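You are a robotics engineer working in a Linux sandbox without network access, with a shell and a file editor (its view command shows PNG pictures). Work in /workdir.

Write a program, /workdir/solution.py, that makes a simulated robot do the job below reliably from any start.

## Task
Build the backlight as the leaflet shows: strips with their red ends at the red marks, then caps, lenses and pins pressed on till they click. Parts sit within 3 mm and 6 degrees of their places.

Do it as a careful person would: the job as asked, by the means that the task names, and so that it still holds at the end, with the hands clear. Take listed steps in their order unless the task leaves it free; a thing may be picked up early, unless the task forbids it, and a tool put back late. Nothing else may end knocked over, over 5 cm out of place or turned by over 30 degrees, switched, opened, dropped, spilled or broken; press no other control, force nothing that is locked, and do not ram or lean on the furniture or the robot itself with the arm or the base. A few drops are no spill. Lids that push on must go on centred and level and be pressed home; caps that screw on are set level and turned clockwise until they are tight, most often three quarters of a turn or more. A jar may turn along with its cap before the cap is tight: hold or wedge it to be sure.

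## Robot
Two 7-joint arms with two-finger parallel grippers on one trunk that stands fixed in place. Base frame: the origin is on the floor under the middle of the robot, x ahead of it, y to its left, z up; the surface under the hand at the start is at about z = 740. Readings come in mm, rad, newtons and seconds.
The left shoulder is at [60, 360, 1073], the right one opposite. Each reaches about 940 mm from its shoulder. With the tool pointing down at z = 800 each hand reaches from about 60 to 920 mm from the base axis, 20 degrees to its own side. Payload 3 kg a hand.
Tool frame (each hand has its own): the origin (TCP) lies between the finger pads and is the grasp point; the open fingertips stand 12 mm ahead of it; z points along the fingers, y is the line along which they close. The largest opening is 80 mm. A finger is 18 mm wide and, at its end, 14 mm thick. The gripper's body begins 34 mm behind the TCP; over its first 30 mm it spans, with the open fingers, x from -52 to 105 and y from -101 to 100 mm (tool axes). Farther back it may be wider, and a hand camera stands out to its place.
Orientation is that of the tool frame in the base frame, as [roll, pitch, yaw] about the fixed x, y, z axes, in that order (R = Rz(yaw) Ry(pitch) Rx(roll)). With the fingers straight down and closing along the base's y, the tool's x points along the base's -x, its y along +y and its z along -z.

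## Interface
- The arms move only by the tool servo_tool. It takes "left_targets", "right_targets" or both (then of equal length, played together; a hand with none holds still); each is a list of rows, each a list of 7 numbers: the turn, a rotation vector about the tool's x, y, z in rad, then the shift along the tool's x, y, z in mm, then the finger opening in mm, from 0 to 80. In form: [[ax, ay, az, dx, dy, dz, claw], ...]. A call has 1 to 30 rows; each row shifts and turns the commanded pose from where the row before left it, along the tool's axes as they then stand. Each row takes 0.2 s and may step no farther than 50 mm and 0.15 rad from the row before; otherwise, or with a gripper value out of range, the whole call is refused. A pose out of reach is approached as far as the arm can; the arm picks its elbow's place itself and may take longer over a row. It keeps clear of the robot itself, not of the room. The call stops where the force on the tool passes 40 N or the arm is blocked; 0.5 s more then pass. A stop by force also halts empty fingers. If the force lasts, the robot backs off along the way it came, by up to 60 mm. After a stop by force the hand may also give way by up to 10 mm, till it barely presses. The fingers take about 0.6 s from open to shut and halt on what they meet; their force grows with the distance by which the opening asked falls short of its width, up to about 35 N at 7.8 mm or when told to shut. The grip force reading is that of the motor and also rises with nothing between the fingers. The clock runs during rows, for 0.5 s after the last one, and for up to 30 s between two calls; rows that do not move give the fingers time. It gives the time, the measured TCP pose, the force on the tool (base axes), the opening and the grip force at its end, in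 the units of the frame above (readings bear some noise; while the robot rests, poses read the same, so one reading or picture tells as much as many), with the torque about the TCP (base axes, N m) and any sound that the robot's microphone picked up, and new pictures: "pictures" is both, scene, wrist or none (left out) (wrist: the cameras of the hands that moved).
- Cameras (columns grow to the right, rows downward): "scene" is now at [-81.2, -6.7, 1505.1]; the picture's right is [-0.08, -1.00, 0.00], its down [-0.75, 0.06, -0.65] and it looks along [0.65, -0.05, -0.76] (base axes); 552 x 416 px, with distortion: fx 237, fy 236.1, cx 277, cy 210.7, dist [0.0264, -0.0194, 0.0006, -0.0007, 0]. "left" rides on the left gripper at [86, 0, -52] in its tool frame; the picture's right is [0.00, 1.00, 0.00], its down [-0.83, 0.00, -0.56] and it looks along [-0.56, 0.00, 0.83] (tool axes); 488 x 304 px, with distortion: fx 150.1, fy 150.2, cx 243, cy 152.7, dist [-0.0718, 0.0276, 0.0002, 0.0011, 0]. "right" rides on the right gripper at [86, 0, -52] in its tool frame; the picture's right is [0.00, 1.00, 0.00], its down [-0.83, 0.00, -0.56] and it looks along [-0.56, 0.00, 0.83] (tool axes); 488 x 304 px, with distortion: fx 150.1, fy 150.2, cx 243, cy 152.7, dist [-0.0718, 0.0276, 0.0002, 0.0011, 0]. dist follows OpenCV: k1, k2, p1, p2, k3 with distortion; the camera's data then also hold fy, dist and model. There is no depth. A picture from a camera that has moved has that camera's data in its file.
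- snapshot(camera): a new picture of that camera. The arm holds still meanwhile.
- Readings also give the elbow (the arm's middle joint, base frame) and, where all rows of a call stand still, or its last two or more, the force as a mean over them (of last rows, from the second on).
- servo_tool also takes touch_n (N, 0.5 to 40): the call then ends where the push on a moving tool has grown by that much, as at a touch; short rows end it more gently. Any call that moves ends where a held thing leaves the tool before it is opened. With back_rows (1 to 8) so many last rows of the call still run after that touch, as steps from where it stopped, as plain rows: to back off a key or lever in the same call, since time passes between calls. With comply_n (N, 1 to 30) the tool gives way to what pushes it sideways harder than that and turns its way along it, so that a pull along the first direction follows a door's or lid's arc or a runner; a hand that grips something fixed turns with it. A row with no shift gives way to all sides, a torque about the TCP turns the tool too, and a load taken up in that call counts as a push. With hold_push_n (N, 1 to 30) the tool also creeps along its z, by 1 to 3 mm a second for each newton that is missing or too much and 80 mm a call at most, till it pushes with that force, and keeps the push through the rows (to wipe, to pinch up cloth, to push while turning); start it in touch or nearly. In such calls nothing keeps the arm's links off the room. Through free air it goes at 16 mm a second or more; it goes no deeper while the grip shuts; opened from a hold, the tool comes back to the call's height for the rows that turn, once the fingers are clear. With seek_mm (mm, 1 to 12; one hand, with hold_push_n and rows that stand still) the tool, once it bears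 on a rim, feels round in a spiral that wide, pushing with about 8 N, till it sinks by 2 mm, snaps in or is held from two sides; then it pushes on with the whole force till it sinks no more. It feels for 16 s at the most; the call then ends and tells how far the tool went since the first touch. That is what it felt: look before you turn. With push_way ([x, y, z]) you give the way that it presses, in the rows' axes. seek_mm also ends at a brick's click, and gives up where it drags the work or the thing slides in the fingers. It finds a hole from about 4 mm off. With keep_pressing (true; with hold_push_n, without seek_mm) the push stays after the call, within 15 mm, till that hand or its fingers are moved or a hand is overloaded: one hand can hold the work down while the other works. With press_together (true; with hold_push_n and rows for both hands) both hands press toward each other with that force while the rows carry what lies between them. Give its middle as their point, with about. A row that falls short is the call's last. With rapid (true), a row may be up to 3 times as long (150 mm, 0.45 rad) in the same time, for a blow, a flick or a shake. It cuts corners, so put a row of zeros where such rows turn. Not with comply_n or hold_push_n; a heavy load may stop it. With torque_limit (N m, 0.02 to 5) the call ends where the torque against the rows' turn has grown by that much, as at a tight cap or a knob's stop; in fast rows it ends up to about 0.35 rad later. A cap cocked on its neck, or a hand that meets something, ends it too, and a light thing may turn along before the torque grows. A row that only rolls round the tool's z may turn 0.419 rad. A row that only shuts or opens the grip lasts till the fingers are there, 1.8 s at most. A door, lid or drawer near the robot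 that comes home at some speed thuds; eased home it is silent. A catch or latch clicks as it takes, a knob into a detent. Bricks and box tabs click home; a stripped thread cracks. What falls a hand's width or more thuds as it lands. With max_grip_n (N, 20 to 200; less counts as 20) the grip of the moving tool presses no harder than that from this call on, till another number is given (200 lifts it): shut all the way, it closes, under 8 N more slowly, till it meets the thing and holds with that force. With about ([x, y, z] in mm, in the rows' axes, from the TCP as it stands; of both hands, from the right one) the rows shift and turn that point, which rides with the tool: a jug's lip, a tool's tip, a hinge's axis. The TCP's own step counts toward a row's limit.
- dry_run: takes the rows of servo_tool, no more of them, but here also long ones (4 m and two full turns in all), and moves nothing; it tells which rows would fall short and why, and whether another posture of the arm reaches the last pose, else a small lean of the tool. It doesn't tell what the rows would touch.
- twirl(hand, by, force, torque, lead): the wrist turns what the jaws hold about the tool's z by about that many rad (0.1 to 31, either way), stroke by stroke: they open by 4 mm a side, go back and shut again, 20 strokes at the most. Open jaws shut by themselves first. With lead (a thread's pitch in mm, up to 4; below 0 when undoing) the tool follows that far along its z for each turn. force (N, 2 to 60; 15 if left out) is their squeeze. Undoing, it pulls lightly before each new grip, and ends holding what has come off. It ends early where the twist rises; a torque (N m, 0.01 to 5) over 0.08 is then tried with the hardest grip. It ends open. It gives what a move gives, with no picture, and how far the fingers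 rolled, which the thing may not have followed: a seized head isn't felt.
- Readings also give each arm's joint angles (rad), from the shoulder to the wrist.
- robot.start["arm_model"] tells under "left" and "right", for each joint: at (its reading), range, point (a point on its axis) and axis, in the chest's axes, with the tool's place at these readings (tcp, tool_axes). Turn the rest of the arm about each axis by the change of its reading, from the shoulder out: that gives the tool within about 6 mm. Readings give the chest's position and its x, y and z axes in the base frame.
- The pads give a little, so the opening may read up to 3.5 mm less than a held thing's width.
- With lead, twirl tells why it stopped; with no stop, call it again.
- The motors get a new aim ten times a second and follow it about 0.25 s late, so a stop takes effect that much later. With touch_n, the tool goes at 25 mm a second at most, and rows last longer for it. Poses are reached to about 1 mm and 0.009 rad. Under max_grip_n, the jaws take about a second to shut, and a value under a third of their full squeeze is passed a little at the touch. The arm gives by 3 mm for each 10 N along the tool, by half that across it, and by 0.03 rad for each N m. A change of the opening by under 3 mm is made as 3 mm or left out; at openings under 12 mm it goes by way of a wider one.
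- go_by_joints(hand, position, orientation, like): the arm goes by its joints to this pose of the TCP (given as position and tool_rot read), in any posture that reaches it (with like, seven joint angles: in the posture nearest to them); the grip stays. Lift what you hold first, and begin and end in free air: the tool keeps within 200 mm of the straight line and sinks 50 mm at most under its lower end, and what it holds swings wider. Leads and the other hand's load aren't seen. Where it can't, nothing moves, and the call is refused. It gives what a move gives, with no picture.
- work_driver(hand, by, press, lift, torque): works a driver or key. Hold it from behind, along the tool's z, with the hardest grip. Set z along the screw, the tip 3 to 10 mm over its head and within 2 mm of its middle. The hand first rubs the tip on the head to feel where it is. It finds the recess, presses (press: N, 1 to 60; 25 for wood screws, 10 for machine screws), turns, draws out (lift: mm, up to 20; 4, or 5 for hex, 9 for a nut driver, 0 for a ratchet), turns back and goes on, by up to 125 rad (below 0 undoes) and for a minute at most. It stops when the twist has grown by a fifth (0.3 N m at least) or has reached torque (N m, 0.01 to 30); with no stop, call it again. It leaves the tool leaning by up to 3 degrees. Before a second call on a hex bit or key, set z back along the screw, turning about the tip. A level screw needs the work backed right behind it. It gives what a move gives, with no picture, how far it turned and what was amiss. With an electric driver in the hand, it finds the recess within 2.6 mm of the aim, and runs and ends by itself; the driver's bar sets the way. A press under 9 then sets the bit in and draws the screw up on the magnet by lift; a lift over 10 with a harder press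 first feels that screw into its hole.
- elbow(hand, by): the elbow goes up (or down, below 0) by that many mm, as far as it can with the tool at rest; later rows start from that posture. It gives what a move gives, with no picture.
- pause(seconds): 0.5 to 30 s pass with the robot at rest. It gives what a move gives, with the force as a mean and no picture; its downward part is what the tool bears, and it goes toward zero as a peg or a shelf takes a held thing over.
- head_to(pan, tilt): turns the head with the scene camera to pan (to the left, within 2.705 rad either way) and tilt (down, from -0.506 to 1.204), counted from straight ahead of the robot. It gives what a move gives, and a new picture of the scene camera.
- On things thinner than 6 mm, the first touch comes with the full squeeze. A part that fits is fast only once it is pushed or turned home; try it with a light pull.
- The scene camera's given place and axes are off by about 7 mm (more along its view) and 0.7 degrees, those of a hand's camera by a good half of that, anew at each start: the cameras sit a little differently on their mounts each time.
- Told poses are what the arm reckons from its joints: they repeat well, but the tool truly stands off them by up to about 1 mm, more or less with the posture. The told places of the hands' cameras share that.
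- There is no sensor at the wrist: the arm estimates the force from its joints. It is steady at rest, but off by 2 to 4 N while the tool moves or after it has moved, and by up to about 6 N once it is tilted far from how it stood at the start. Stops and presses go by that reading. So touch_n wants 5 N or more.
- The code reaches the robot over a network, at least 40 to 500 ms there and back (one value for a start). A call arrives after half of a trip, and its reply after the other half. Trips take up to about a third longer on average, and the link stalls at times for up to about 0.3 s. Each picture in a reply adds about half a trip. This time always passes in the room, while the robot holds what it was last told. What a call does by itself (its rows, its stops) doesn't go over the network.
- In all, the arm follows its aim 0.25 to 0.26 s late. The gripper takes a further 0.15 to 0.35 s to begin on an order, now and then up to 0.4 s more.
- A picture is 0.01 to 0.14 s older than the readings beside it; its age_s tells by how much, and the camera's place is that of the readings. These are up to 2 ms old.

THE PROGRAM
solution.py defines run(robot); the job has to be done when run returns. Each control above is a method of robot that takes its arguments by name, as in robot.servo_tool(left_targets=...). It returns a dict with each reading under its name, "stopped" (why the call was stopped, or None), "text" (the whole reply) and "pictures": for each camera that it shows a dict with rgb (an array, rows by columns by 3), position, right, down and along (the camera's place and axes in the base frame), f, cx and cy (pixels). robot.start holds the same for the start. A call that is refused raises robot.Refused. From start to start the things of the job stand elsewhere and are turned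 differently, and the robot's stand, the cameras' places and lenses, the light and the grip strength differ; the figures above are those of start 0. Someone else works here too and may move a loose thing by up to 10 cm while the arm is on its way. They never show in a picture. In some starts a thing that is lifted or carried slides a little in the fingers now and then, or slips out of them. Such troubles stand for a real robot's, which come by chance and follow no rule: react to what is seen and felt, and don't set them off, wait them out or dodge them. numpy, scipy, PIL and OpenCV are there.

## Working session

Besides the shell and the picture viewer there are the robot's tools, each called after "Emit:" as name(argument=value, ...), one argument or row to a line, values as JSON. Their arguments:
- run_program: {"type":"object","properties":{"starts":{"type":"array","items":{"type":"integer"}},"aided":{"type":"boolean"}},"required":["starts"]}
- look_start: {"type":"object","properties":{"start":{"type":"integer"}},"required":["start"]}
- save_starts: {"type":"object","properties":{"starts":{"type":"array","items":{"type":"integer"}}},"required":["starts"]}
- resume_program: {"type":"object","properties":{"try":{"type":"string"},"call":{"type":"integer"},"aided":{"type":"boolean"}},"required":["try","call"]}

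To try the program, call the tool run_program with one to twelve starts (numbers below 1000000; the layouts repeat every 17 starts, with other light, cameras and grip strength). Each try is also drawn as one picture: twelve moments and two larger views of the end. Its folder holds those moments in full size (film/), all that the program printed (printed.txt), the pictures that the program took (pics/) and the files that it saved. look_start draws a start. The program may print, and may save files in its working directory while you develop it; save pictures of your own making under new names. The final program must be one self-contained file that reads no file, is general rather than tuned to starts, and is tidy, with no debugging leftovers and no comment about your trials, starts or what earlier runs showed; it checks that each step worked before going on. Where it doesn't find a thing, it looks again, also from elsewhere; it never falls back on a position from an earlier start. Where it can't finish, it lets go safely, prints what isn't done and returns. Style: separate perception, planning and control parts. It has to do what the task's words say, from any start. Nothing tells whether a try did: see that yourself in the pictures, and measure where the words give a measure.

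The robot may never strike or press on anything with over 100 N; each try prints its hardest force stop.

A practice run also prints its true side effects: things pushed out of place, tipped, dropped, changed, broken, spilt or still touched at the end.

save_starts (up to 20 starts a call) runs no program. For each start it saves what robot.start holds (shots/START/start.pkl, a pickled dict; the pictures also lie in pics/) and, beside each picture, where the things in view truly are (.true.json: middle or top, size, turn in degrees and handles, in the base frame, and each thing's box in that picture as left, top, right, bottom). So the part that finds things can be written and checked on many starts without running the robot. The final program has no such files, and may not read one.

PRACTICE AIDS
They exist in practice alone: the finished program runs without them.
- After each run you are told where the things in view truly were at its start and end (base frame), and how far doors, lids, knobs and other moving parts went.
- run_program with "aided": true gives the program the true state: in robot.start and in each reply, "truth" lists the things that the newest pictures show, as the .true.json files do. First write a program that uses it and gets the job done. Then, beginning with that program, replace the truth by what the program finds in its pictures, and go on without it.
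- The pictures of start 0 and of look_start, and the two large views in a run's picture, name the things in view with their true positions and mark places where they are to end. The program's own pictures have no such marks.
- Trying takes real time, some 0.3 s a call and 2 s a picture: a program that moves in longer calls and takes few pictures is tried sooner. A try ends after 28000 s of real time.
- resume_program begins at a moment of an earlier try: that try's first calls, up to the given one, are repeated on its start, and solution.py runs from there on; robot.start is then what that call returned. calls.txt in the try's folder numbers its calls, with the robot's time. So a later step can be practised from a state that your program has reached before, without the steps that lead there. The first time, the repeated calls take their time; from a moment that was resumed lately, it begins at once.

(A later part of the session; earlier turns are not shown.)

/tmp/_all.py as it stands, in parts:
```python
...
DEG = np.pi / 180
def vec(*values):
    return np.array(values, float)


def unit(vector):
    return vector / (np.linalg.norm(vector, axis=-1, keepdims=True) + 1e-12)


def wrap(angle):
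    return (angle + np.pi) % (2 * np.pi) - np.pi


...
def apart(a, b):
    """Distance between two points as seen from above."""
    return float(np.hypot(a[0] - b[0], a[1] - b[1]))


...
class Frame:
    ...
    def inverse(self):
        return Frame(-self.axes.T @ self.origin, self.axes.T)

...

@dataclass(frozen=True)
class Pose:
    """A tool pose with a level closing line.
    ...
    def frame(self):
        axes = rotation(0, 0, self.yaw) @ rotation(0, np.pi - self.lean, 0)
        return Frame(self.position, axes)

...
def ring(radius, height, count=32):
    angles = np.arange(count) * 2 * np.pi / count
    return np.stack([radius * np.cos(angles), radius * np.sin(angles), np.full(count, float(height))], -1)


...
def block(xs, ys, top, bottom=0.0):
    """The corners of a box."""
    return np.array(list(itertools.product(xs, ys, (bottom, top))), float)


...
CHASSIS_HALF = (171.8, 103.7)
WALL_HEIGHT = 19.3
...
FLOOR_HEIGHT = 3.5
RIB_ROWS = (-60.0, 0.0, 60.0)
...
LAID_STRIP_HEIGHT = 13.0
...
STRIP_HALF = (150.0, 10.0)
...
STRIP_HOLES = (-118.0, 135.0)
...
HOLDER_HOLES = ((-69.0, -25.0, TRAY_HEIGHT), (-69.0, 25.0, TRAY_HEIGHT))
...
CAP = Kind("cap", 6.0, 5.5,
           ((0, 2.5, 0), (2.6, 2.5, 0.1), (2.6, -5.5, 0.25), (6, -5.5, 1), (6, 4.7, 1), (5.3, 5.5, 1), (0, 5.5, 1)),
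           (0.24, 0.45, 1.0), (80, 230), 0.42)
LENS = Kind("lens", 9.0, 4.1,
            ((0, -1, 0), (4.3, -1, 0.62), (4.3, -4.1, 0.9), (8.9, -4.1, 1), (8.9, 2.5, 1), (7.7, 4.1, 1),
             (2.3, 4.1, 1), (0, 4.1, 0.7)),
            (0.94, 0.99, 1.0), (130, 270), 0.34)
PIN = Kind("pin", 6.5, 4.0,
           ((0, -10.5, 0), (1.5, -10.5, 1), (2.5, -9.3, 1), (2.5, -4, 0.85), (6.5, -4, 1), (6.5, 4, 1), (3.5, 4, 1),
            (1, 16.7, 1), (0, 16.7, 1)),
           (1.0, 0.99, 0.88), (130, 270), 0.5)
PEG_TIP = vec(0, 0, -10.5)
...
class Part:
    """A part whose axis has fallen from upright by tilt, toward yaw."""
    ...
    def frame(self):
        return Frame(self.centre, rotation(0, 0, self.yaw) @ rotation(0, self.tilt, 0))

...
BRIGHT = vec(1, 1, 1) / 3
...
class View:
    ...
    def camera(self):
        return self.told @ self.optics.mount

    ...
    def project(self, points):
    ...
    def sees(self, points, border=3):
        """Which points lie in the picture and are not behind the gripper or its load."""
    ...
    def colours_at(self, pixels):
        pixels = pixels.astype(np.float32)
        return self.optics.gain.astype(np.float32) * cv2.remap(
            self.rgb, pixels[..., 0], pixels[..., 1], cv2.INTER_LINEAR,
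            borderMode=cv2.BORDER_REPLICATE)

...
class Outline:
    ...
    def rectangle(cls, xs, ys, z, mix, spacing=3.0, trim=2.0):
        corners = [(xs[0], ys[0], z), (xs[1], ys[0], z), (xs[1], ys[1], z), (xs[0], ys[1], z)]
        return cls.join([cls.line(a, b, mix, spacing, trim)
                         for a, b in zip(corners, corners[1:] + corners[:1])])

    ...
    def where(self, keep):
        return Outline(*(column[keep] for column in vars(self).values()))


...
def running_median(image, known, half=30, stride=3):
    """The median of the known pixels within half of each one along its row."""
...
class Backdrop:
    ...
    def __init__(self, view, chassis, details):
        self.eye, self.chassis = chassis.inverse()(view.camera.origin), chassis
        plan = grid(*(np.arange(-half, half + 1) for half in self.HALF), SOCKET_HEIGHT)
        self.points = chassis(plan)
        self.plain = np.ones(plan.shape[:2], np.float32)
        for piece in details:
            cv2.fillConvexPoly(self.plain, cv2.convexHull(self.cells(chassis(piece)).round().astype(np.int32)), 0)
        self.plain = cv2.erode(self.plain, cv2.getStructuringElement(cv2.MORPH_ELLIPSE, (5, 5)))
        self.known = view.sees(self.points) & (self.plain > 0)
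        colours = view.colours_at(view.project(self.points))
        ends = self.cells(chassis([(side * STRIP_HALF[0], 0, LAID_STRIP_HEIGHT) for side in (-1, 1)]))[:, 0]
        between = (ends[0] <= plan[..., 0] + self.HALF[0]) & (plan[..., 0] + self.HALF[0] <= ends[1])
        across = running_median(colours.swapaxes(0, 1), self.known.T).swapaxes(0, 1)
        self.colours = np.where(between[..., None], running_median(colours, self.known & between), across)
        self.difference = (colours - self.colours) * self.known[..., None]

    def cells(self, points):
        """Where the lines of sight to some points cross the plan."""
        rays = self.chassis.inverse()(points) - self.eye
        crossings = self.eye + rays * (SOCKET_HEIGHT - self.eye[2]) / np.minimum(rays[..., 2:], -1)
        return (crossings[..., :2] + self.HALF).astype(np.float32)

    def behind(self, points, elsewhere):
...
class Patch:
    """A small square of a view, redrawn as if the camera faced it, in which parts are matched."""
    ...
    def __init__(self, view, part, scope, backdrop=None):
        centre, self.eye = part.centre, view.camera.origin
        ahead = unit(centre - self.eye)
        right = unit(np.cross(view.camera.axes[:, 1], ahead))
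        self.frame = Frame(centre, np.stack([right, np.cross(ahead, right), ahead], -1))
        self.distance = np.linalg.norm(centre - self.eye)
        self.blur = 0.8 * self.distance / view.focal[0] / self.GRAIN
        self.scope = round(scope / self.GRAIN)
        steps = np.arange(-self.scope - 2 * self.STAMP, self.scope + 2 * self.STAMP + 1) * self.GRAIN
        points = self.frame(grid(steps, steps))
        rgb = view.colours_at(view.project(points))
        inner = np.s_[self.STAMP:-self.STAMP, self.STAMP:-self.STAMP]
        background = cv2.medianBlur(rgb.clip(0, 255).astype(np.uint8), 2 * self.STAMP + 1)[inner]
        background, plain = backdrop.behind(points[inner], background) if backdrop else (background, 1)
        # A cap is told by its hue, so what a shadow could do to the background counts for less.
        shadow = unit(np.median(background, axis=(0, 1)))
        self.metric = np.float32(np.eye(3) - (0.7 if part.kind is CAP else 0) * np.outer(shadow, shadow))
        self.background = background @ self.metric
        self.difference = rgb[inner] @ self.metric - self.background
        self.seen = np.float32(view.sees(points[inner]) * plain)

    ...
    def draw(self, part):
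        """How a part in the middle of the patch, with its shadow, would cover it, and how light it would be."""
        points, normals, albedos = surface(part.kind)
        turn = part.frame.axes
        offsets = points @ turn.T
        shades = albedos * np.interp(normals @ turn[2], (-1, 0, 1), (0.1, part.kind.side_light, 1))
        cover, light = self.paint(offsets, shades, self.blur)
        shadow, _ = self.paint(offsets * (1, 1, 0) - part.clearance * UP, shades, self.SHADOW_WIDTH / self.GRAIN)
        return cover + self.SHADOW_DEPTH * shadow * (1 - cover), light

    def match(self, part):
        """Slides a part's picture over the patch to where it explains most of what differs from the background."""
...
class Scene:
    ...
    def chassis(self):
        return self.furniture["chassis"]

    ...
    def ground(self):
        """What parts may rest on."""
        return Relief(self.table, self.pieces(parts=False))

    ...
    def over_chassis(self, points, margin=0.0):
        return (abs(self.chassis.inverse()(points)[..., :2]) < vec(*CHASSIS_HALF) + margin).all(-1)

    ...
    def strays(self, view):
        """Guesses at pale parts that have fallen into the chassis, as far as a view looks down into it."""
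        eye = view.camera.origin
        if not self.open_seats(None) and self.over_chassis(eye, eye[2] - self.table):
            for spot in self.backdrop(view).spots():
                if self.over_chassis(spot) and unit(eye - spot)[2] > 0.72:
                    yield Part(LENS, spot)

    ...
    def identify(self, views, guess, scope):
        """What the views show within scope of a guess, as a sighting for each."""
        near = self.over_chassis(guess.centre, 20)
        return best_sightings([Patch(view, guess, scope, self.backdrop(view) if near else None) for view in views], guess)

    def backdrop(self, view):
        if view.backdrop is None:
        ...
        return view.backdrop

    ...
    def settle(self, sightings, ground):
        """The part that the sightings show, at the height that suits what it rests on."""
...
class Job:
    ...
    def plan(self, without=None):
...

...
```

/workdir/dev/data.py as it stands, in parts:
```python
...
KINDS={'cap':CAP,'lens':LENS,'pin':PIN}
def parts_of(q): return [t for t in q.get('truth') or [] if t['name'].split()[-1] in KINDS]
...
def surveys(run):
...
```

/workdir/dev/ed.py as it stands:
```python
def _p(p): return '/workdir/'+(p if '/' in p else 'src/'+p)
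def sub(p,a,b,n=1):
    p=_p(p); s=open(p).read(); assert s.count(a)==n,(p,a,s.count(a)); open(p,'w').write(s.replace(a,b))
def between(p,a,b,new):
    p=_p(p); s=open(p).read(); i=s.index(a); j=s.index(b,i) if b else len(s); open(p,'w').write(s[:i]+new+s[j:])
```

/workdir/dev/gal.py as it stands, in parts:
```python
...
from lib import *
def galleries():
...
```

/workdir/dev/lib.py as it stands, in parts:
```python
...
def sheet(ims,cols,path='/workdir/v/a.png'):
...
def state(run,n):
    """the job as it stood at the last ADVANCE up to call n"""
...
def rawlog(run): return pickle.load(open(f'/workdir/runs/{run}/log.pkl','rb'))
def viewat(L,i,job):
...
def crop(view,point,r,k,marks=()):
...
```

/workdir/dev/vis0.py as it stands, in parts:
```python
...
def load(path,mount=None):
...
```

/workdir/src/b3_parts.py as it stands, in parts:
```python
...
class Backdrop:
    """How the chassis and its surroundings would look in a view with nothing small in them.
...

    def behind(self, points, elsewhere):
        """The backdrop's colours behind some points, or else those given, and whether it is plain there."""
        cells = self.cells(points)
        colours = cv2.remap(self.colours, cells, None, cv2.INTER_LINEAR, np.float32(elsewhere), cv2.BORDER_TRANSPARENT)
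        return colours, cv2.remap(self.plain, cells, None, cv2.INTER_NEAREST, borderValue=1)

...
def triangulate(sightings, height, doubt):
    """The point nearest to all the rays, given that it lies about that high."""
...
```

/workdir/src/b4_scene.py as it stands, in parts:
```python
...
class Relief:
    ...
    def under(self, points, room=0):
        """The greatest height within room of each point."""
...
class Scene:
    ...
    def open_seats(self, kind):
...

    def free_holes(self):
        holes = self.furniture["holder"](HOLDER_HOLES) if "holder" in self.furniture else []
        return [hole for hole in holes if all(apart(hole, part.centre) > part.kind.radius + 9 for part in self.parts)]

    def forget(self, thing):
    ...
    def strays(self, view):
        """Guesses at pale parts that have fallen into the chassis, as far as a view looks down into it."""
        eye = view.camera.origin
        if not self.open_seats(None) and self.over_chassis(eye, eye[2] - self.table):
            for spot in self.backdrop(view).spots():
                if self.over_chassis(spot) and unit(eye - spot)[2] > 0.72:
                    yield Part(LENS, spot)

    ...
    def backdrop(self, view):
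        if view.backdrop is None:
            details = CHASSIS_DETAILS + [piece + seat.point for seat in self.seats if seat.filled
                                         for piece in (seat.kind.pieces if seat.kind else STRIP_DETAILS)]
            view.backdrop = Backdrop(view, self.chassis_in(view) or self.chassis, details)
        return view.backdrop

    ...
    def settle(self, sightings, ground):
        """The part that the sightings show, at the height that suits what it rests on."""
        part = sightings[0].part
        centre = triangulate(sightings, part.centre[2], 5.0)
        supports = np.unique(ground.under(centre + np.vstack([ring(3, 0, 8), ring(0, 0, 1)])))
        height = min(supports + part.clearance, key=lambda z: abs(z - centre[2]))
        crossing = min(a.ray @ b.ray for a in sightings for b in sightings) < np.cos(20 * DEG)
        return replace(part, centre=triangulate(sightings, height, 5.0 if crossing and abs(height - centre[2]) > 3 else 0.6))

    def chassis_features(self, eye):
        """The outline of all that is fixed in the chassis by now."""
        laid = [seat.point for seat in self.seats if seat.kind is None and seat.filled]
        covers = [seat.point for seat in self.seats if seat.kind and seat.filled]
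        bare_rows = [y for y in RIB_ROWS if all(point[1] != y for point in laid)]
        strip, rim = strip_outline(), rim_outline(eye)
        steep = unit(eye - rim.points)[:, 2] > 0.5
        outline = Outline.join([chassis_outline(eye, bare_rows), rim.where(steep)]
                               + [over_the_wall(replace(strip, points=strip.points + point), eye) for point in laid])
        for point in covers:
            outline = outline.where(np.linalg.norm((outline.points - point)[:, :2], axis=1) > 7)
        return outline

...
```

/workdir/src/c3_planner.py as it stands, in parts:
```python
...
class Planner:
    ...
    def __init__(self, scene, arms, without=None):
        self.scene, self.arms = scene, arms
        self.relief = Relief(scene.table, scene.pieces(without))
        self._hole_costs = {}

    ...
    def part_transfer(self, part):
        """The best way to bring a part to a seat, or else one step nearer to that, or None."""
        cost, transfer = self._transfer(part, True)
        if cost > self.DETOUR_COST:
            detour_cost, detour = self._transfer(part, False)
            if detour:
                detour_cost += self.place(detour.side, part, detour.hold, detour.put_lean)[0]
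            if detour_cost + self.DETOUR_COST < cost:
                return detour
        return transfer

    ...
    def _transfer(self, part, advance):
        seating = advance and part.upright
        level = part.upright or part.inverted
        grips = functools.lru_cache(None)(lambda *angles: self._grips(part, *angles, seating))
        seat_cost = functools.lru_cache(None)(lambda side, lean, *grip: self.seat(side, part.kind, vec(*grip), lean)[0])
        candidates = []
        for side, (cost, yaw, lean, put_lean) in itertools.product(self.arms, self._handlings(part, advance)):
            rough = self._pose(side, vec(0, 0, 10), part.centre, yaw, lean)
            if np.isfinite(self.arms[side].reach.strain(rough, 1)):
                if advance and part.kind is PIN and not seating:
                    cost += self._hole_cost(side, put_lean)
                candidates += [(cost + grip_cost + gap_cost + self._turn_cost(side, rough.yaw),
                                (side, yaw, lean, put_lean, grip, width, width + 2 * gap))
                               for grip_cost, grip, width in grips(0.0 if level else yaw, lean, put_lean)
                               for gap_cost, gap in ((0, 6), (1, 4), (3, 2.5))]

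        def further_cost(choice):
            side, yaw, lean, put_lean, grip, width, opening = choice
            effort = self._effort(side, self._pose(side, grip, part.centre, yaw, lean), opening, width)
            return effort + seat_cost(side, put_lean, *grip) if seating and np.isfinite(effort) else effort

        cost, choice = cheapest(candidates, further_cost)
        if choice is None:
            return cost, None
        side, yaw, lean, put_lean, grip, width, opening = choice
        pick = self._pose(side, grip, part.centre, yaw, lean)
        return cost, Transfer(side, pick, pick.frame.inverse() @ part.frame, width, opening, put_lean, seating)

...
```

View /workdir/v/a.png

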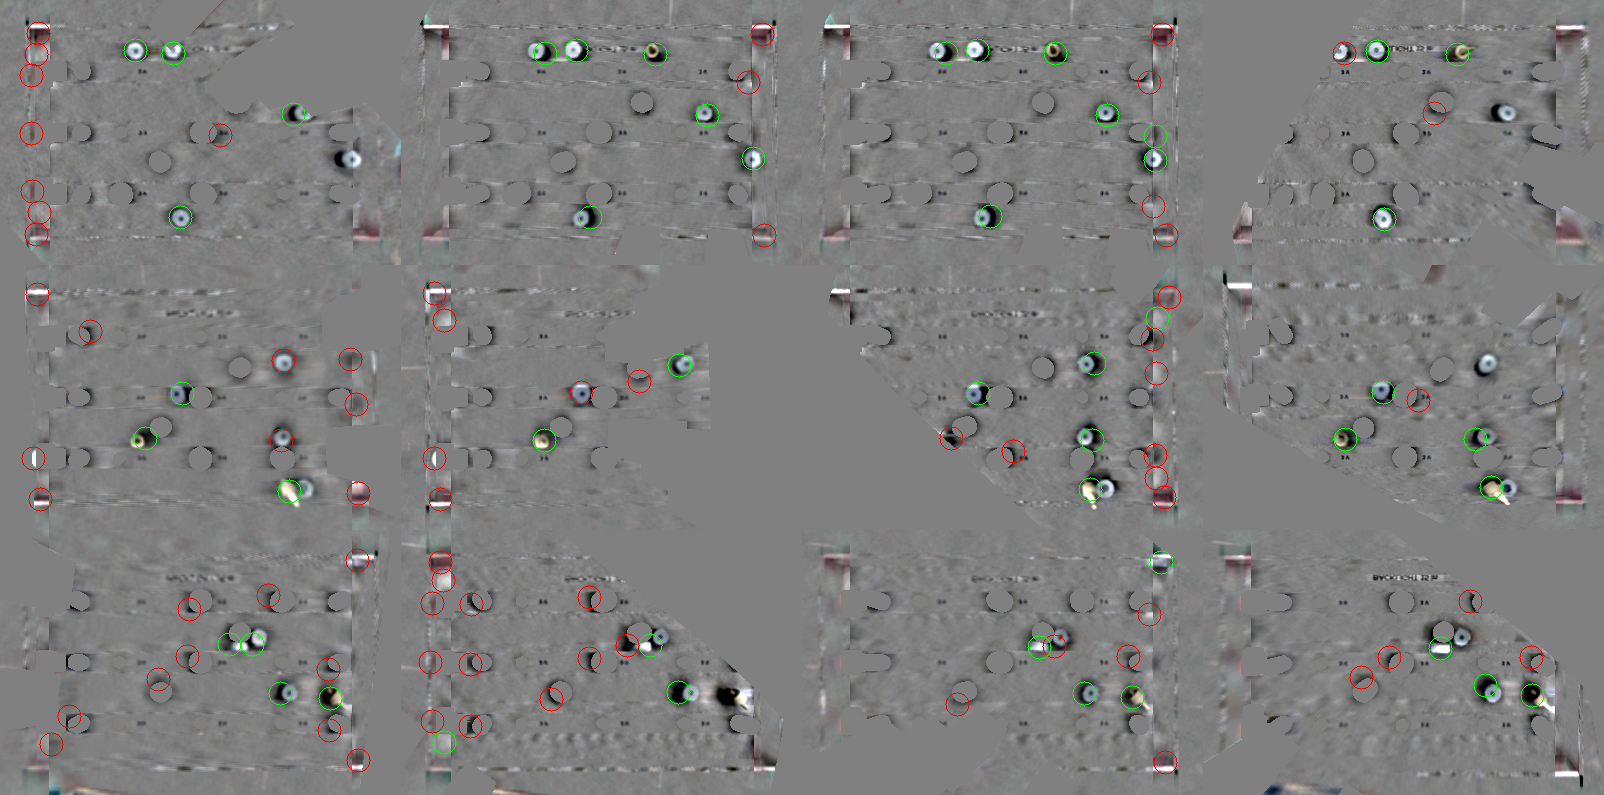

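```bash
cd /workdir && cat > /tmp/g5.py <<'EOF'
import sys; sys.path.insert(0,'/workdir/dev')
from gal import *
for s,n in ((22,313),(26,262),(28,288)):
    L=rawlog(f'013_start{s}'); job=state(f'013_start{s}',n); seen=set()
    for i in range(n-16,len(L)):
        for t in L[i][2].get('truth') or []:
            if 'pin' in t['name'] and 'holder' not in t['name']: seen.add((t['name'],*job.scene.chassis.inverse()(t['centre']).round().tolist(),t['tilt']))
    print(s,seen)
rows=[]
for s,job,V,T in galleries():
    sc=job.scene
    for t in T:
        if t['tilt']!=0: continue
        c=vec(*t['centre'])
        for v in sorted([v for v in V if v.sees(c+ring(14,0,8)).all()],key=lambda v:np.linalg.norm(v.camera.origin-c))[:1]:
            part=Part(LENS,c); P=Patch(v,part,3,sc.backdrop(v)); x=P.match(part); P=Patch(v,x.part,0,sc.backdrop(v))
            cover,light=P.draw(part); img=P.background+P.difference; w=light>0.8
            col=(img[w]*light[w][:,None]).sum(0)/(light[w]**2).sum()
            print(s,col.round(),(col/col[2]).round(2),'bg',P.background[42,42].round(),round(x.quality,2))
            model=P.background*(1-cover[...,None])+light[...,None]*col
            rows.append(np.vstack([img,model,128+2*(img-model)*P.seen[...,None]]).clip(0,255).astype(np.uint8))
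sheet([cv2.resize(r,None,fx=1.8,fy=1.8) for r in rows],10)
EOF
python3 /tmp/g5.py
```

```text
22 {('support pin', -283.0, -26.0, 24.0, 5), ('support pin', -282.0, -25.0, 41.0, 5), ('support pin', -282.0, -26.0, 19.0, 0), ('support pin', -282.0, -26.0, 20.0, 5)}
26 {('support pin', 88.0, 93.0, 15.0, 46), ('support pin', 84.0, 88.0, 63.0, 0), ('support pin', 7.0, 274.0, 20.0, 0), ('support pin', -61.0, 43.0, 18.0, 0)}
28 {('support pin', 6.0, -318.0, 20.0, 0), ('support pin', 6.0, -318.0, 65.0, 0), ('support pin', 8.0, -319.0, 64.0, 0), ('support pin', 341.0, -630.0, 213.0, 1), ('support pin', 342.0, -629.0, 213.0, 0), ('support pin', 135.0, 38.0, 10.0, 90)}
22 [211. 224. 230.] [0.92 0.97 1.  ] bg [208. 210. 211.] 0.53
22 [218. 230. 238.] [0.92 0.97 1.  ] bg [213. 215. 214.] 0.92
22 [241. 254. 261.] [0.92 0.97 1.  ] bg [185. 188. 186.] 0.81
22 [210. 222. 229.] [0.92 0.97 1.  ] bg [194. 194. 194.] 0.87
22 [251. 261. 269.] [0.93 0.97 1.  ] bg [204. 210. 214.] 0.78
26 [221. 230. 237.] [0.93 0.97 1.  ] bg [207. 207. 208.] 0.97
26 [225. 237. 244.] [0.92 0.97 1.  ] bg [222. 231. 216.] 0.44
26 [197. 208. 214.] [0.92 0.97 1.  ] bg [200. 199. 198.] 0.84
28 [223. 235. 243.] [0.92 0.97 1.  ] bg [222. 224. 224.] 0.86
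28 [195. 210. 216.] [0.9  0.97 1.  ] bg [195. 206. 209.] 0.64
```

View /workdir/v/a.png

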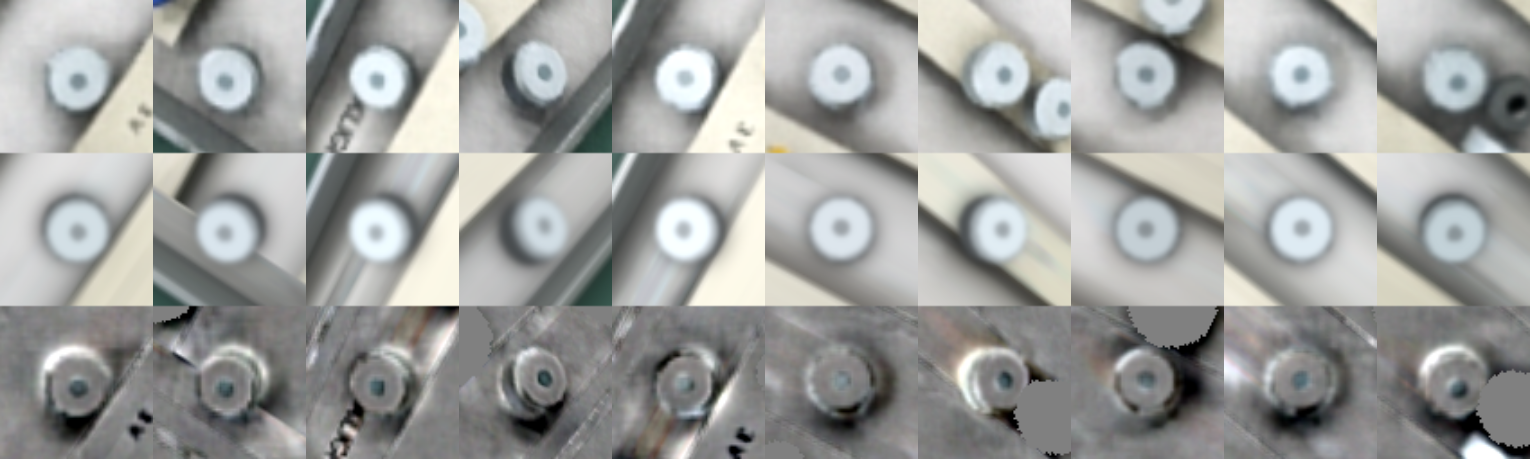

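```bash
cd /workdir && cat > /tmp/e5.py <<'EOF'
import sys; sys.path.insert(0,'/workdir/dev')
from ed import *
between('b3_parts.py','        self.plain = np.ones(plan','    def cells(','''        self.plain = np.ones(plan.shape[:2], np.float32)
        for piece in details:
            cv2.fillConvexPoly(self.plain, cv2.convexHull(self.cells(chassis(piece)).round().astype(np.int32)), 0)
        self.plain = cv2.erode(self.plain, cv2.getStructuringElement(cv2.MORPH_ELLIPSE, (5, 5)))
        known = view.sees(self.points) & (self.plain > 0)
        colours = view.colours_at(view.project(self.points))
        beyond_rim = self.beyond(plan, CHASSIS_HALF, WALL_HEIGHT)
        ends = (self.beyond(plan, STRIP_HALF, LAID_STRIP_HEIGHT)[..., 0] > 0) & (beyond_rim.argmax(-1) == 0)
        across = running_median(colours.swapaxes(0, 1), (known & ends).T).swapaxes(0, 1)
        self.colours = np.where(ends[..., None], across, running_median(colours, known & ~ends))
        self.difference = (colours - self.colours) * known[..., None]

    def beyond(self, plan, half, height):
        """How far the plan's points lie, along x and along y, outside the picture of a rectangle."""
        low, high = self.cells(self.chassis([(-half[0], -half[1], height), (*half, height)])) - self.HALF
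        return np.maximum(low - plan[..., :2], plan[..., :2] - high)

''')
sub('b3_parts.py','''        # A cap is told by its hue, so what a shadow could do to the background counts for less.
        shadow = unit(np.median(background, axis=(0, 1)))
        self.metric = np.float32(np.eye(3) - (0.7 if part.kind is CAP else 0) * np.outer(shadow, shadow))
''','''        ground = np.median(background, axis=(0, 1))
        self.whiteness = np.clip((ground @ BRIGHT - 100) / 80, 0, 1)
        # A cap, and all that lies on white, is told by its hue, so what a shadow could do counts for less.
        discount = 0.7 if part.kind is CAP else PAR[0] * self.whiteness
        self.metric = np.float32(np.eye(3) - discount * np.outer(unit(ground), unit(ground)))
''')
sub('b3_parts.py','''        shades = albedos * np.interp(normals @ turn[2], (-1, 0, 1), (0.1, part.kind.side_light, 1))
''','''        bounce = PAR[1] * self.whiteness
        shades = albedos * np.interp(normals @ turn[2], (-1, 0, 1), (0.1 + bounce, part.kind.side_light + bounce, 1))
''')
sub('b3_parts.py','''@dataclass
class Sighting:''','''PAR = [0.6, 0.2]
@dataclass
class Sighting:''')
sub('a_geometry.py','(0, 4.1, 0.7)),\n            (0.94, 0.99, 1.0)','(0, 4.1, 0.64)),\n            (0.92, 0.975, 1.0)')
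sub('b4_scene.py','if self.over_chassis(spot) and unit','if self.over_chassis(spot, -6) and unit')
EOF
python3 /tmp/e5.py
cat > /tmp/g6.py <<'EOF'
import sys; sys.path.insert(0,'/workdir/dev')
from gal import *
from data import *
EX={22:[('pin',(51,-82,15),0)],26:[('pin',(-61,43,15),0)],28:[('pin',(133,36,10),90)]}
S=[]
for s,job,V,T in galleries():
    sc=job.scene; T=[(t['name'].split()[-1],vec(*t['centre']),t['tilt']) for t in T]+[(k,sc.chassis(c),tl) for k,c,tl in EX[s]]
    n,j2,V2,_=[x for x in surveys(f'013_start{s}') if x[0]>={22:313,26:262,28:288}[s]-2][0] if any(x[0]>={22:313,26:262,28:288}[s]-2 for x in surveys(f'013_start{s}')) else (0,0,[],0)
    for v in V+V2:
        G=list(sc.strays(v))
        if G: S.append((s,sc,v,G,T))
    print(s,len(V2))
# views with nothing loose in the chassis
for r in ('013_start19','013_start30','013_start17','013_start20'):
    L=rawlog(r); D=open(f'/workdir/runs/{r}/detail.txt').read()
    ns=[int(x) for x in re.findall(r'\[(\d+)\|[\d.]+\] +chassis',D)][12:]
    ns=[n for n in ns if L[n][2]['pictures']]
    hi=[n for n in ns if max(L[n][2][h+'_position'][2] for h in L[n][2]['pictures'] if h!='scene')>830][:5]
    for n in hi:
        job=state(r,n); v=viewat(L,n,job); sc=job.scene
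        for t in parts_of(L[n][2]):
            for seat in sc.seats:
                if seat.kind and apart(sc.chassis(seat.point),t['centre'])<3: seat.filled=True
        G=list(sc.strays(v))
        if G: S.append((r,sc,v,G,[]))
class P(pickle.Pickler):
    def persistent_id(s,o): return o.name if isinstance(o,Kind) else None
P(open('/tmp/stray.pkl','wb')).dump(S); print(len(S),sum(len(x[3]) for x in S))
EOF
python3 /tmp/g6.py
cat > /tmp/g7.py <<'EOF'
import sys; sys.path.insert(0,'/workdir/dev')
from data import *
from multiprocessing import Pool
import _all,os
cv2.setNumThreads(1)
class U(pickle.Unpickler):
    def persistent_load(s,i): return KINDS[i]
S=U(open('/tmp/stray.pkl','rb')).load()
if len(sys.argv)>1: _all.PAR[:]=eval(sys.argv[1])
def one(i):
    s,sc,v,G,T=S[i]; g=sc.ground(); out=[]
    for guess in G:
        x,=sc.identify([v],guess,7); p=sc.settle([x],g)
        t=min(T,key=lambda t:np.linalg.norm(np.cross(t[1]-p.centre,x.ray)),default=None); d=np.linalg.norm(np.cross(t[1]-p.centre,x.ray)) if t else 99
        out.append((s,i,d<9,x.quality,x.gain,t and p.kind.name==t[0],t and abs(p.tilt/DEG-t[2]),d,sc.chassis.inverse()(p.centre).round(),t and sc.chassis.inverse()(t[1]).round(),p.kind.name,round(p.tilt/DEG),v.camera.origin[2]-740))
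    return out
if __name__=='__main__':
    with Pool(2) as P: R=[x for o in P.map(one,range(len(S)),1) for x in o]
    pickle.dump(R,open('/tmp/strayres.pkl','wb'))
    T=[x for x in R if x[2] and x[3]>0]; F=[x for x in R if not x[2] and x[3]>0]
    print('true',len(T),'q',np.percentile([x[3] for x in T],[10,25,50]).round(2),'gain',np.percentile([x[4] for x in T],[10,25,50]).round(),'wrong kind',sum(not x[5] for x in T),'wrong tilt',sum(x[6]>25 for x in T),'d',np.percentile([x[7] for x in T if x[5] and x[10]=='lens'],[50,90]).round(1))
    print('false',len(F),[(round(float(x[3]),2),round(x[4])) for x in sorted(F,key=lambda x:-x[3])[:10]])
EOF
for p in 0,0 0,0.2 0.6,0.2 0.8,0.2 0.8,0.35; do echo $p; python3 /tmp/g7.py $p; done
```

```text
22 8
26 8
28 8
54 344
0,0
true 109 q [0.57 0.71 0.78] gain [ 844171. 1280418. 2061852.] wrong kind 12 wrong tilt 19 d [1.2 4. ]
false 62 [(0.99, 557154), (0.91, 1149335), (0.86, 1279110), (0.84, 1614510), (0.82, 1771191), (0.81, 1921712), (0.77, 586636), (0.76, 710846), (0.75, 782201), (0.73, 301558)]
0,0.2
true 108 q [0.57 0.67 0.75] gain [ 934104. 1335630. 1966298.] wrong kind 13 wrong tilt 20 d [1.2 4. ]
false 69 [(0.94, 543084), (0.86, 1170896), (0.86, 1303432), (0.85, 2107770), (0.84, 1614510), (0.82, 1786139), (0.8, 1523939), (0.78, 1903420), (0.77, 586636), (0.75, 782201)]
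0.6,0.2
true 108 q [0.59 0.69 0.76] gain [188046. 294127. 444378.] wrong kind 2 wrong tilt 20 d [1.3 4.1]
false 65 [(0.92, 207382), (0.88, 235474), (0.84, 1614510), (0.83, 203740), (0.82, 1220192), (0.77, 586636), (0.76, 304391), (0.75, 782201), (0.73, 301558), (0.7, 144770)]
0.8,0.2
true 110 q [0.56 0.69 0.76] gain [ 69583.  90564. 140277.] wrong kind 0 wrong tilt 14 d [1.2 2.3]
false 59 [(0.91, 130383), (0.84, 1614510), (0.83, 79671), (0.82, 1055542), (0.77, 586636), (0.75, 47300), (0.75, 782201), (0.73, 301558), (0.69, 124976), (0.69, 570145)]
0.8,0.35
true 110 q [0.57 0.67 0.75] gain [ 70199.  89604. 137906.] wrong kind 0 wrong tilt 29 d [1.4 2.6]
false 59 [(0.84, 1614510), (0.82, 1056396), (0.81, 78096), (0.77, 586636), (0.75, 782201), (0.74, 47815), (0.73, 301558), (0.72, 132112), (0.71, 281528), (0.7, 135389)]
```

```bash
cd /workdir && python3 - <<'EOF'
import sys; sys.path.insert(0,'/workdir/dev')
from ed import *
sub('b3_parts.py','''        ground = np.median(background, axis=(0, 1))
        self.whiteness = np.clip((ground @ BRIGHT - 100) / 80, 0, 1)
''','''        ground = np.median(background, axis=(0, 1))
        self.whiteness = bool(backdrop) and backdrop.holds(centre)
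''')
sub('b3_parts.py','''    def behind(self''','''    def holds(self, point):
        return bool((abs(self.chassis.inverse()(point)[:2]) < CHASSIS_HALF).all())

    def behind(self''')
EOF
python3 /tmp/g7.py 0.8,0.15; cat > /tmp/g8.py <<'EOF'
import sys; sys.path.insert(0,'/workdir/dev')
from data import *
class U(pickle.Unpickler):
    def persistent_load(s,i): return KINDS[i]
S=U(open('/tmp/stray.pkl','rb')).load(); R=pickle.load(open('/tmp/strayres.pkl','rb'))
F=sorted([x for x in R if not x[2] and x[3]>0.5],key=lambda x:-x[3])[:16]; W=[x for x in R if x[2] and x[3]>0 and x[6]>25][:16]
ims=[]
for X in (F,W):
    for x in X:
        s,sc,v,G,T=S[x[1]]; c=sc.chassis(x[8]); d=np.linalg.norm(v.camera.origin-c)
        im=cv2.resize(crop(v,c,26*150/d,8,[c]),(170,170)); cv2.putText(im,f'{x[10]}{x[11]} {x[3]:.2f} {x[4]/1e3:.0f} h{x[12]:.0f}',(2,12),0,0.4,(255,0,0),1); ims.append(im)
    while len(ims)%8: ims.append(ims[0]*0)
sheet(ims,8)
EOF
python3 /tmp/g8.py
```

```text
true 110 q [0.58 0.72 0.78] gain [ 58052.  73402. 108000.] wrong kind 0 wrong tilt 13 d [1.2 2.4]
false 52 [(0.84, 75121), (0.8, 33070), (0.76, 18722), (0.75, 39182), (0.75, 47129), (0.68, 77258), (0.64, 31775), (0.63, 41813), (0.6, 31173), (0.53, 24746)]
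```

View /workdir/v/a.png

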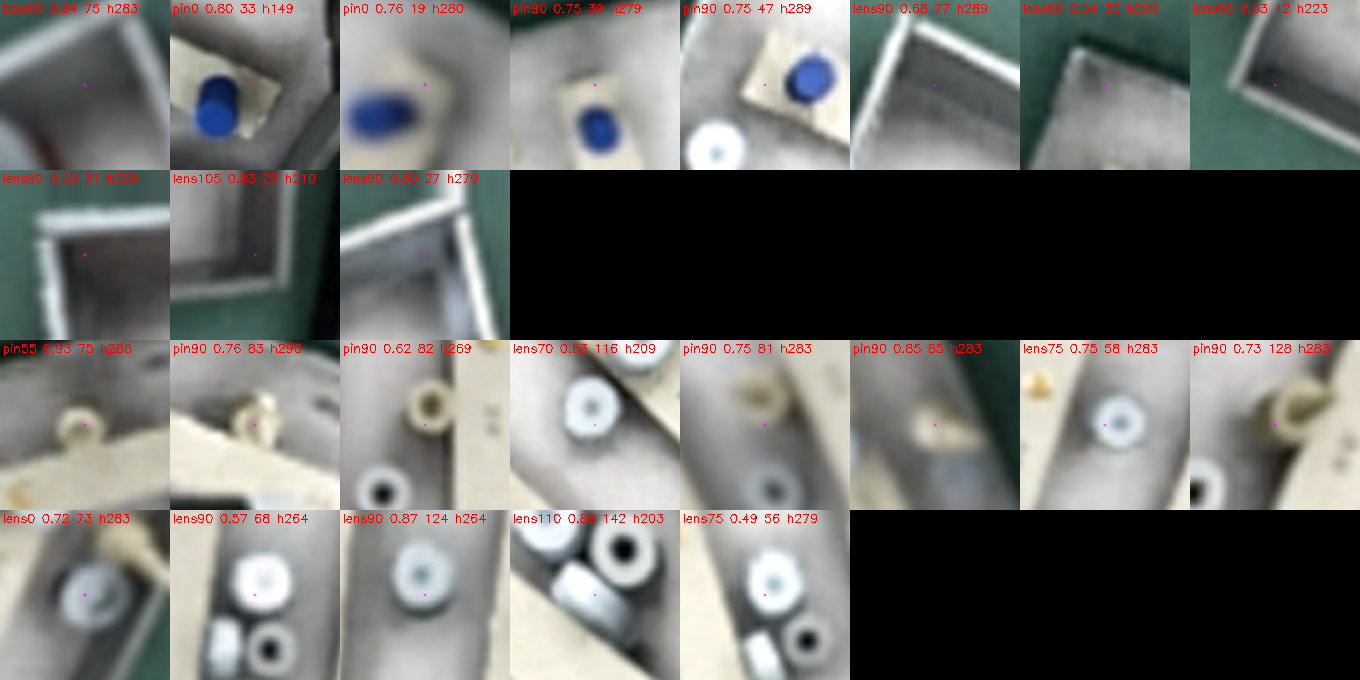

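```bash
cd /workdir && cat > /tmp/e6.py <<'EOF'
import sys; sys.path.insert(0,'/workdir/dev')
from ed import *
sub('b3_parts.py','PAR = [0.6, 0.2]\n','')
sub('b3_parts.py','''        ground = np.median(background, axis=(0, 1))
        self.whiteness = bool(backdrop) and backdrop.holds(centre)
        # A cap, and all that lies on white, is told by its hue, so what a shadow could do counts for less.
        discount = 0.7 if part.kind is CAP else PAR[0] * self.whiteness
        self.metric = np.float32(np.eye(3) - discount * np.outer(unit(ground), unit(ground)))
''','''        on_white = bool(backdrop) and backdrop.holds(centre)
        self.bounced_light = 0.15 * on_white
        # A cap, and all that lies on white, is told by its hue, so what a shadow could do counts for less.
        shadow = unit(np.median(background, axis=(0, 1)))
        discount = 0.8 if on_white else 0.7 if part.kind is CAP else 0.0
        self.metric = np.float32(np.eye(3) - discount * np.outer(shadow, shadow))
''')
sub('b3_parts.py','''        bounce = PAR[1] * self.whiteness
        shades = albedos * np.interp(normals @ turn[2], (-1, 0, 1), (0.1 + bounce, part.kind.side_light + bounce, 1))
''','''        lights = vec(0.1, part.kind.side_light, 1) + self.bounced_light * vec(1, 1, 0)
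        shades = albedos * np.interp(normals @ turn[2], (-1, 0, 1), lights)
''')
sub('b4_scene.py','if not self.open_seats(None) and self.over_chassis(eye','if not self.open_seats(CAP) and self.over_chassis(eye')
sub('b4_scene.py','''            view.backdrop = Backdrop(''','''            details += [block((STRIP_HOLES[1], STRIP_HALF[0] + 1), (y - STRIP_HALF[1], y + STRIP_HALF[1]),
                              LAID_STRIP_HEIGHT, FLOOR_HEIGHT) for y in RIB_ROWS if not self.open_seats(CAP)]
            view.backdrop = Backdrop(''')
# a pin may stand on its peg
between('b4_scene.py','        supports = np.unique(','    def chassis_features','''        supports = np.unique(ground.under(centre + np.vstack([ring(3, 0, 8), ring(0, 0, 1)])))
        on_its_peg = part.kind is PIN and part.upright and all(apart(hole, centre) > 7 for hole in self.holes())
        height = min(supports + (-PEG_TIP[2] if on_its_peg else part.clearance), key=lambda z: abs(z - centre[2]))
        crossing = min(a.ray @ b.ray for a in sightings for b in sightings) < np.cos(20 * DEG)
        doubt = 5.0 if crossing and abs(height - centre[2]) > 3 else 0.6
        return replace(part, centre=triangulate(sightings, height, doubt))

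''')
sub('b4_scene.py','''    def free_holes(self):
''','''    def holes(self):
        """Where a pin can stand on its drum."""
        sockets = [self.chassis(seat.point) for seat in self.seats if seat.kind is PIN]
        return sockets + list(self.furniture["holder"](HOLDER_HOLES) if "holder" in self.furniture else [])

    def free_holes(self):
''')
sub('b4_scene.py','''        holes = self.furniture["holder"](HOLDER_HOLES) if "holder" in self.furniture else []
        return [hole for hole in holes if all(apart(hole, part.centre) > part.kind.radius + 9 for part in self.parts)]
''','''        return [hole for hole in self.holes() if not self.over_chassis(hole) and self.is_free(hole, PIN)]

    def is_free(self, point, kind, but=None):
        """Whether no loose part leaves too little room for one of that kind at a point."""
        return all(apart(point, part.centre) > part.kind.radius + kind.radius + 2.5
                   for part in self.parts if part is not but)

    def seat_under(self, part):
        """The open seat on which a part stands, or None."""
        return next((seat for seat in self.open_seats(part.kind)
                     if part.upright and apart(self.chassis(seat.point), part.centre) < 2.5), None)
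''')
sub('c3_planner.py','''        self.scene, self.arms = scene, arms
''','''        self.scene, self.arms, self.without = scene, arms, without
''')
sub('c3_planner.py','''        candidates = []
        for seat, yaw in itertools.product(self.scene.open_seats(kind), self.YAWS):
''','''        seats = [seat for seat in self.scene.open_seats(kind)
                 if self.scene.is_free(chassis(seat.point), kind, self.without)]
        candidates = []
        for seat, yaw in itertools.product(seats, self.YAWS):
''')
sub('c3_planner.py','''        """The best way to bring a part to a seat, or else one step nearer to that, or None."""
        cost, transfer = self._transfer(part, True)
''','''        """The best way to bring a part to a seat, or else one step nearer to that, or None.

        What lies in the chassis is hard to make out, so it is not seated straight away.
        """
        doubtful = part.upright and self.scene.over_chassis(part.centre)
        cost, transfer = (np.inf, None) if doubtful else self._transfer(part, True)
''')
EOF
python3 /tmp/e6.py; cat > /tmp/gm.py <<'EOF'
import sys; sys.path.insert(0,'/workdir/dev')
from data import *
from multiprocessing import Pool
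cv2.setNumThreads(1)
def one(a):
    seed,kn,tilt=a; rng=np.random.default_rng(seed); kind=KINDS[kn]
    run=('013_start19','013_start30','013_start17')[seed%3]; job=state(run,130); sc=job.scene; sc.parts=[]; sc.strips=[]
    order=[None,CAP,LENS,PIN]
    for s in sc.seats: s.filled=order.index(s.kind)<order.index(kind) or s.kind is kind and rng.random()<0.5
    sc.open_seats(kind) or setattr([s for s in sc.seats if s.kind is kind][0],'filled',False)
    g=sc.ground()
    for _ in range(500):
        xy=vec(rng.uniform(-168,168),rng.uniform(-100,100),0); p=Part(kind,sc.chassis(xy),rng.uniform(0,6.28)*(tilt==90),tilt*DEG)
        h=g.under(p.centre[None])[0]
        if h>sc.table+13.5: continue
        p.centre[2]=h+p.clearance; P=p.frame(kind.hoops)
        if (P[:,2]-g.under(P)).min()>-0.3: break
    sc.parts=[p]; t=time.time(); tr=job.plan(p).part_transfer(p)
    return kn,tilt,xy[:2],wrap(p.yaw-sc.chassis.yaw),tr and (tr.opening-tr.width,round(tr.pick.lean/DEG),round(tr.put_lean/DEG)),time.time()-t
if __name__=='__main__':
    N=int(sys.argv[1])
    with Pool(2) as P: R=P.map(one,[(i,*k) for k in (('cap',0),('cap',90),('lens',0),('lens',180),('lens',90),('pin',90)) for i in range(N)],2)
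    for k in sorted({r[:2] for r in R}):
        X=[r for r in R if r[:2]==k]
        print(k,'fail',sum(not x[4] for x in X),'of',len(X),'tight',sum(bool(x[4]) and x[4][0]<8 for x in X),'t',round(max(x[5] for x in X),1),[(*x[2].round().astype(int).tolist(),round(x[3]/DEG)) for x in X if not x[4]])
EOF
time python3 /tmp/gm.py 40
```

```text
('cap', 0) fail 1 of 40 tight 1 t 5.9 [(161, -87, 93)]
('cap', 90) fail 8 of 40 tight 1 t 4.9 [(-159, 51, -74), (158, -40, 150), (-24, 22, -112), (-17, 28, 80), (-26, -78, -104), (149, -19, -23), (157, 34, -78), (-146, -38, -85)]
('lens', 0) fail 7 of 40 tight 1 t 4.3 [(-23, 34, -17), (150, 85, -89), (158, -40, -17), (-17, 28, -17), (-158, 90, -17), (156, 82, 93), (-146, -38, 93)]
('lens', 90) fail 7 of 40 tight 1 t 4.8 [(150, 85, -132), (158, -40, 150), (160, 56, -145), (-158, 90, -37), (156, 82, -23), (161, -28, -17), (-146, -38, -85)]
('lens', 180) fail 6 of 40 tight 1 t 6.2 [(-23, 34, -17), (150, 85, -89), (158, -40, -17), (-158, 90, -17), (156, 82, 93), (-146, -38, 93)]
('pin', 90) fail 11 of 40 tight 2 t 4.3 [(5, -43, 2), (144, -86, 30), (150, 23, 94), (19, -26, 60), (-76, -88, -155), (-144, -80, -22), (140, -29, 15), (-137, 19, -167), (146, 89, 18), (132, -19, 157), (-145, 41, -152)]
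real	3m36.297s
user	6m49.165s
sys	0m2.107s
```

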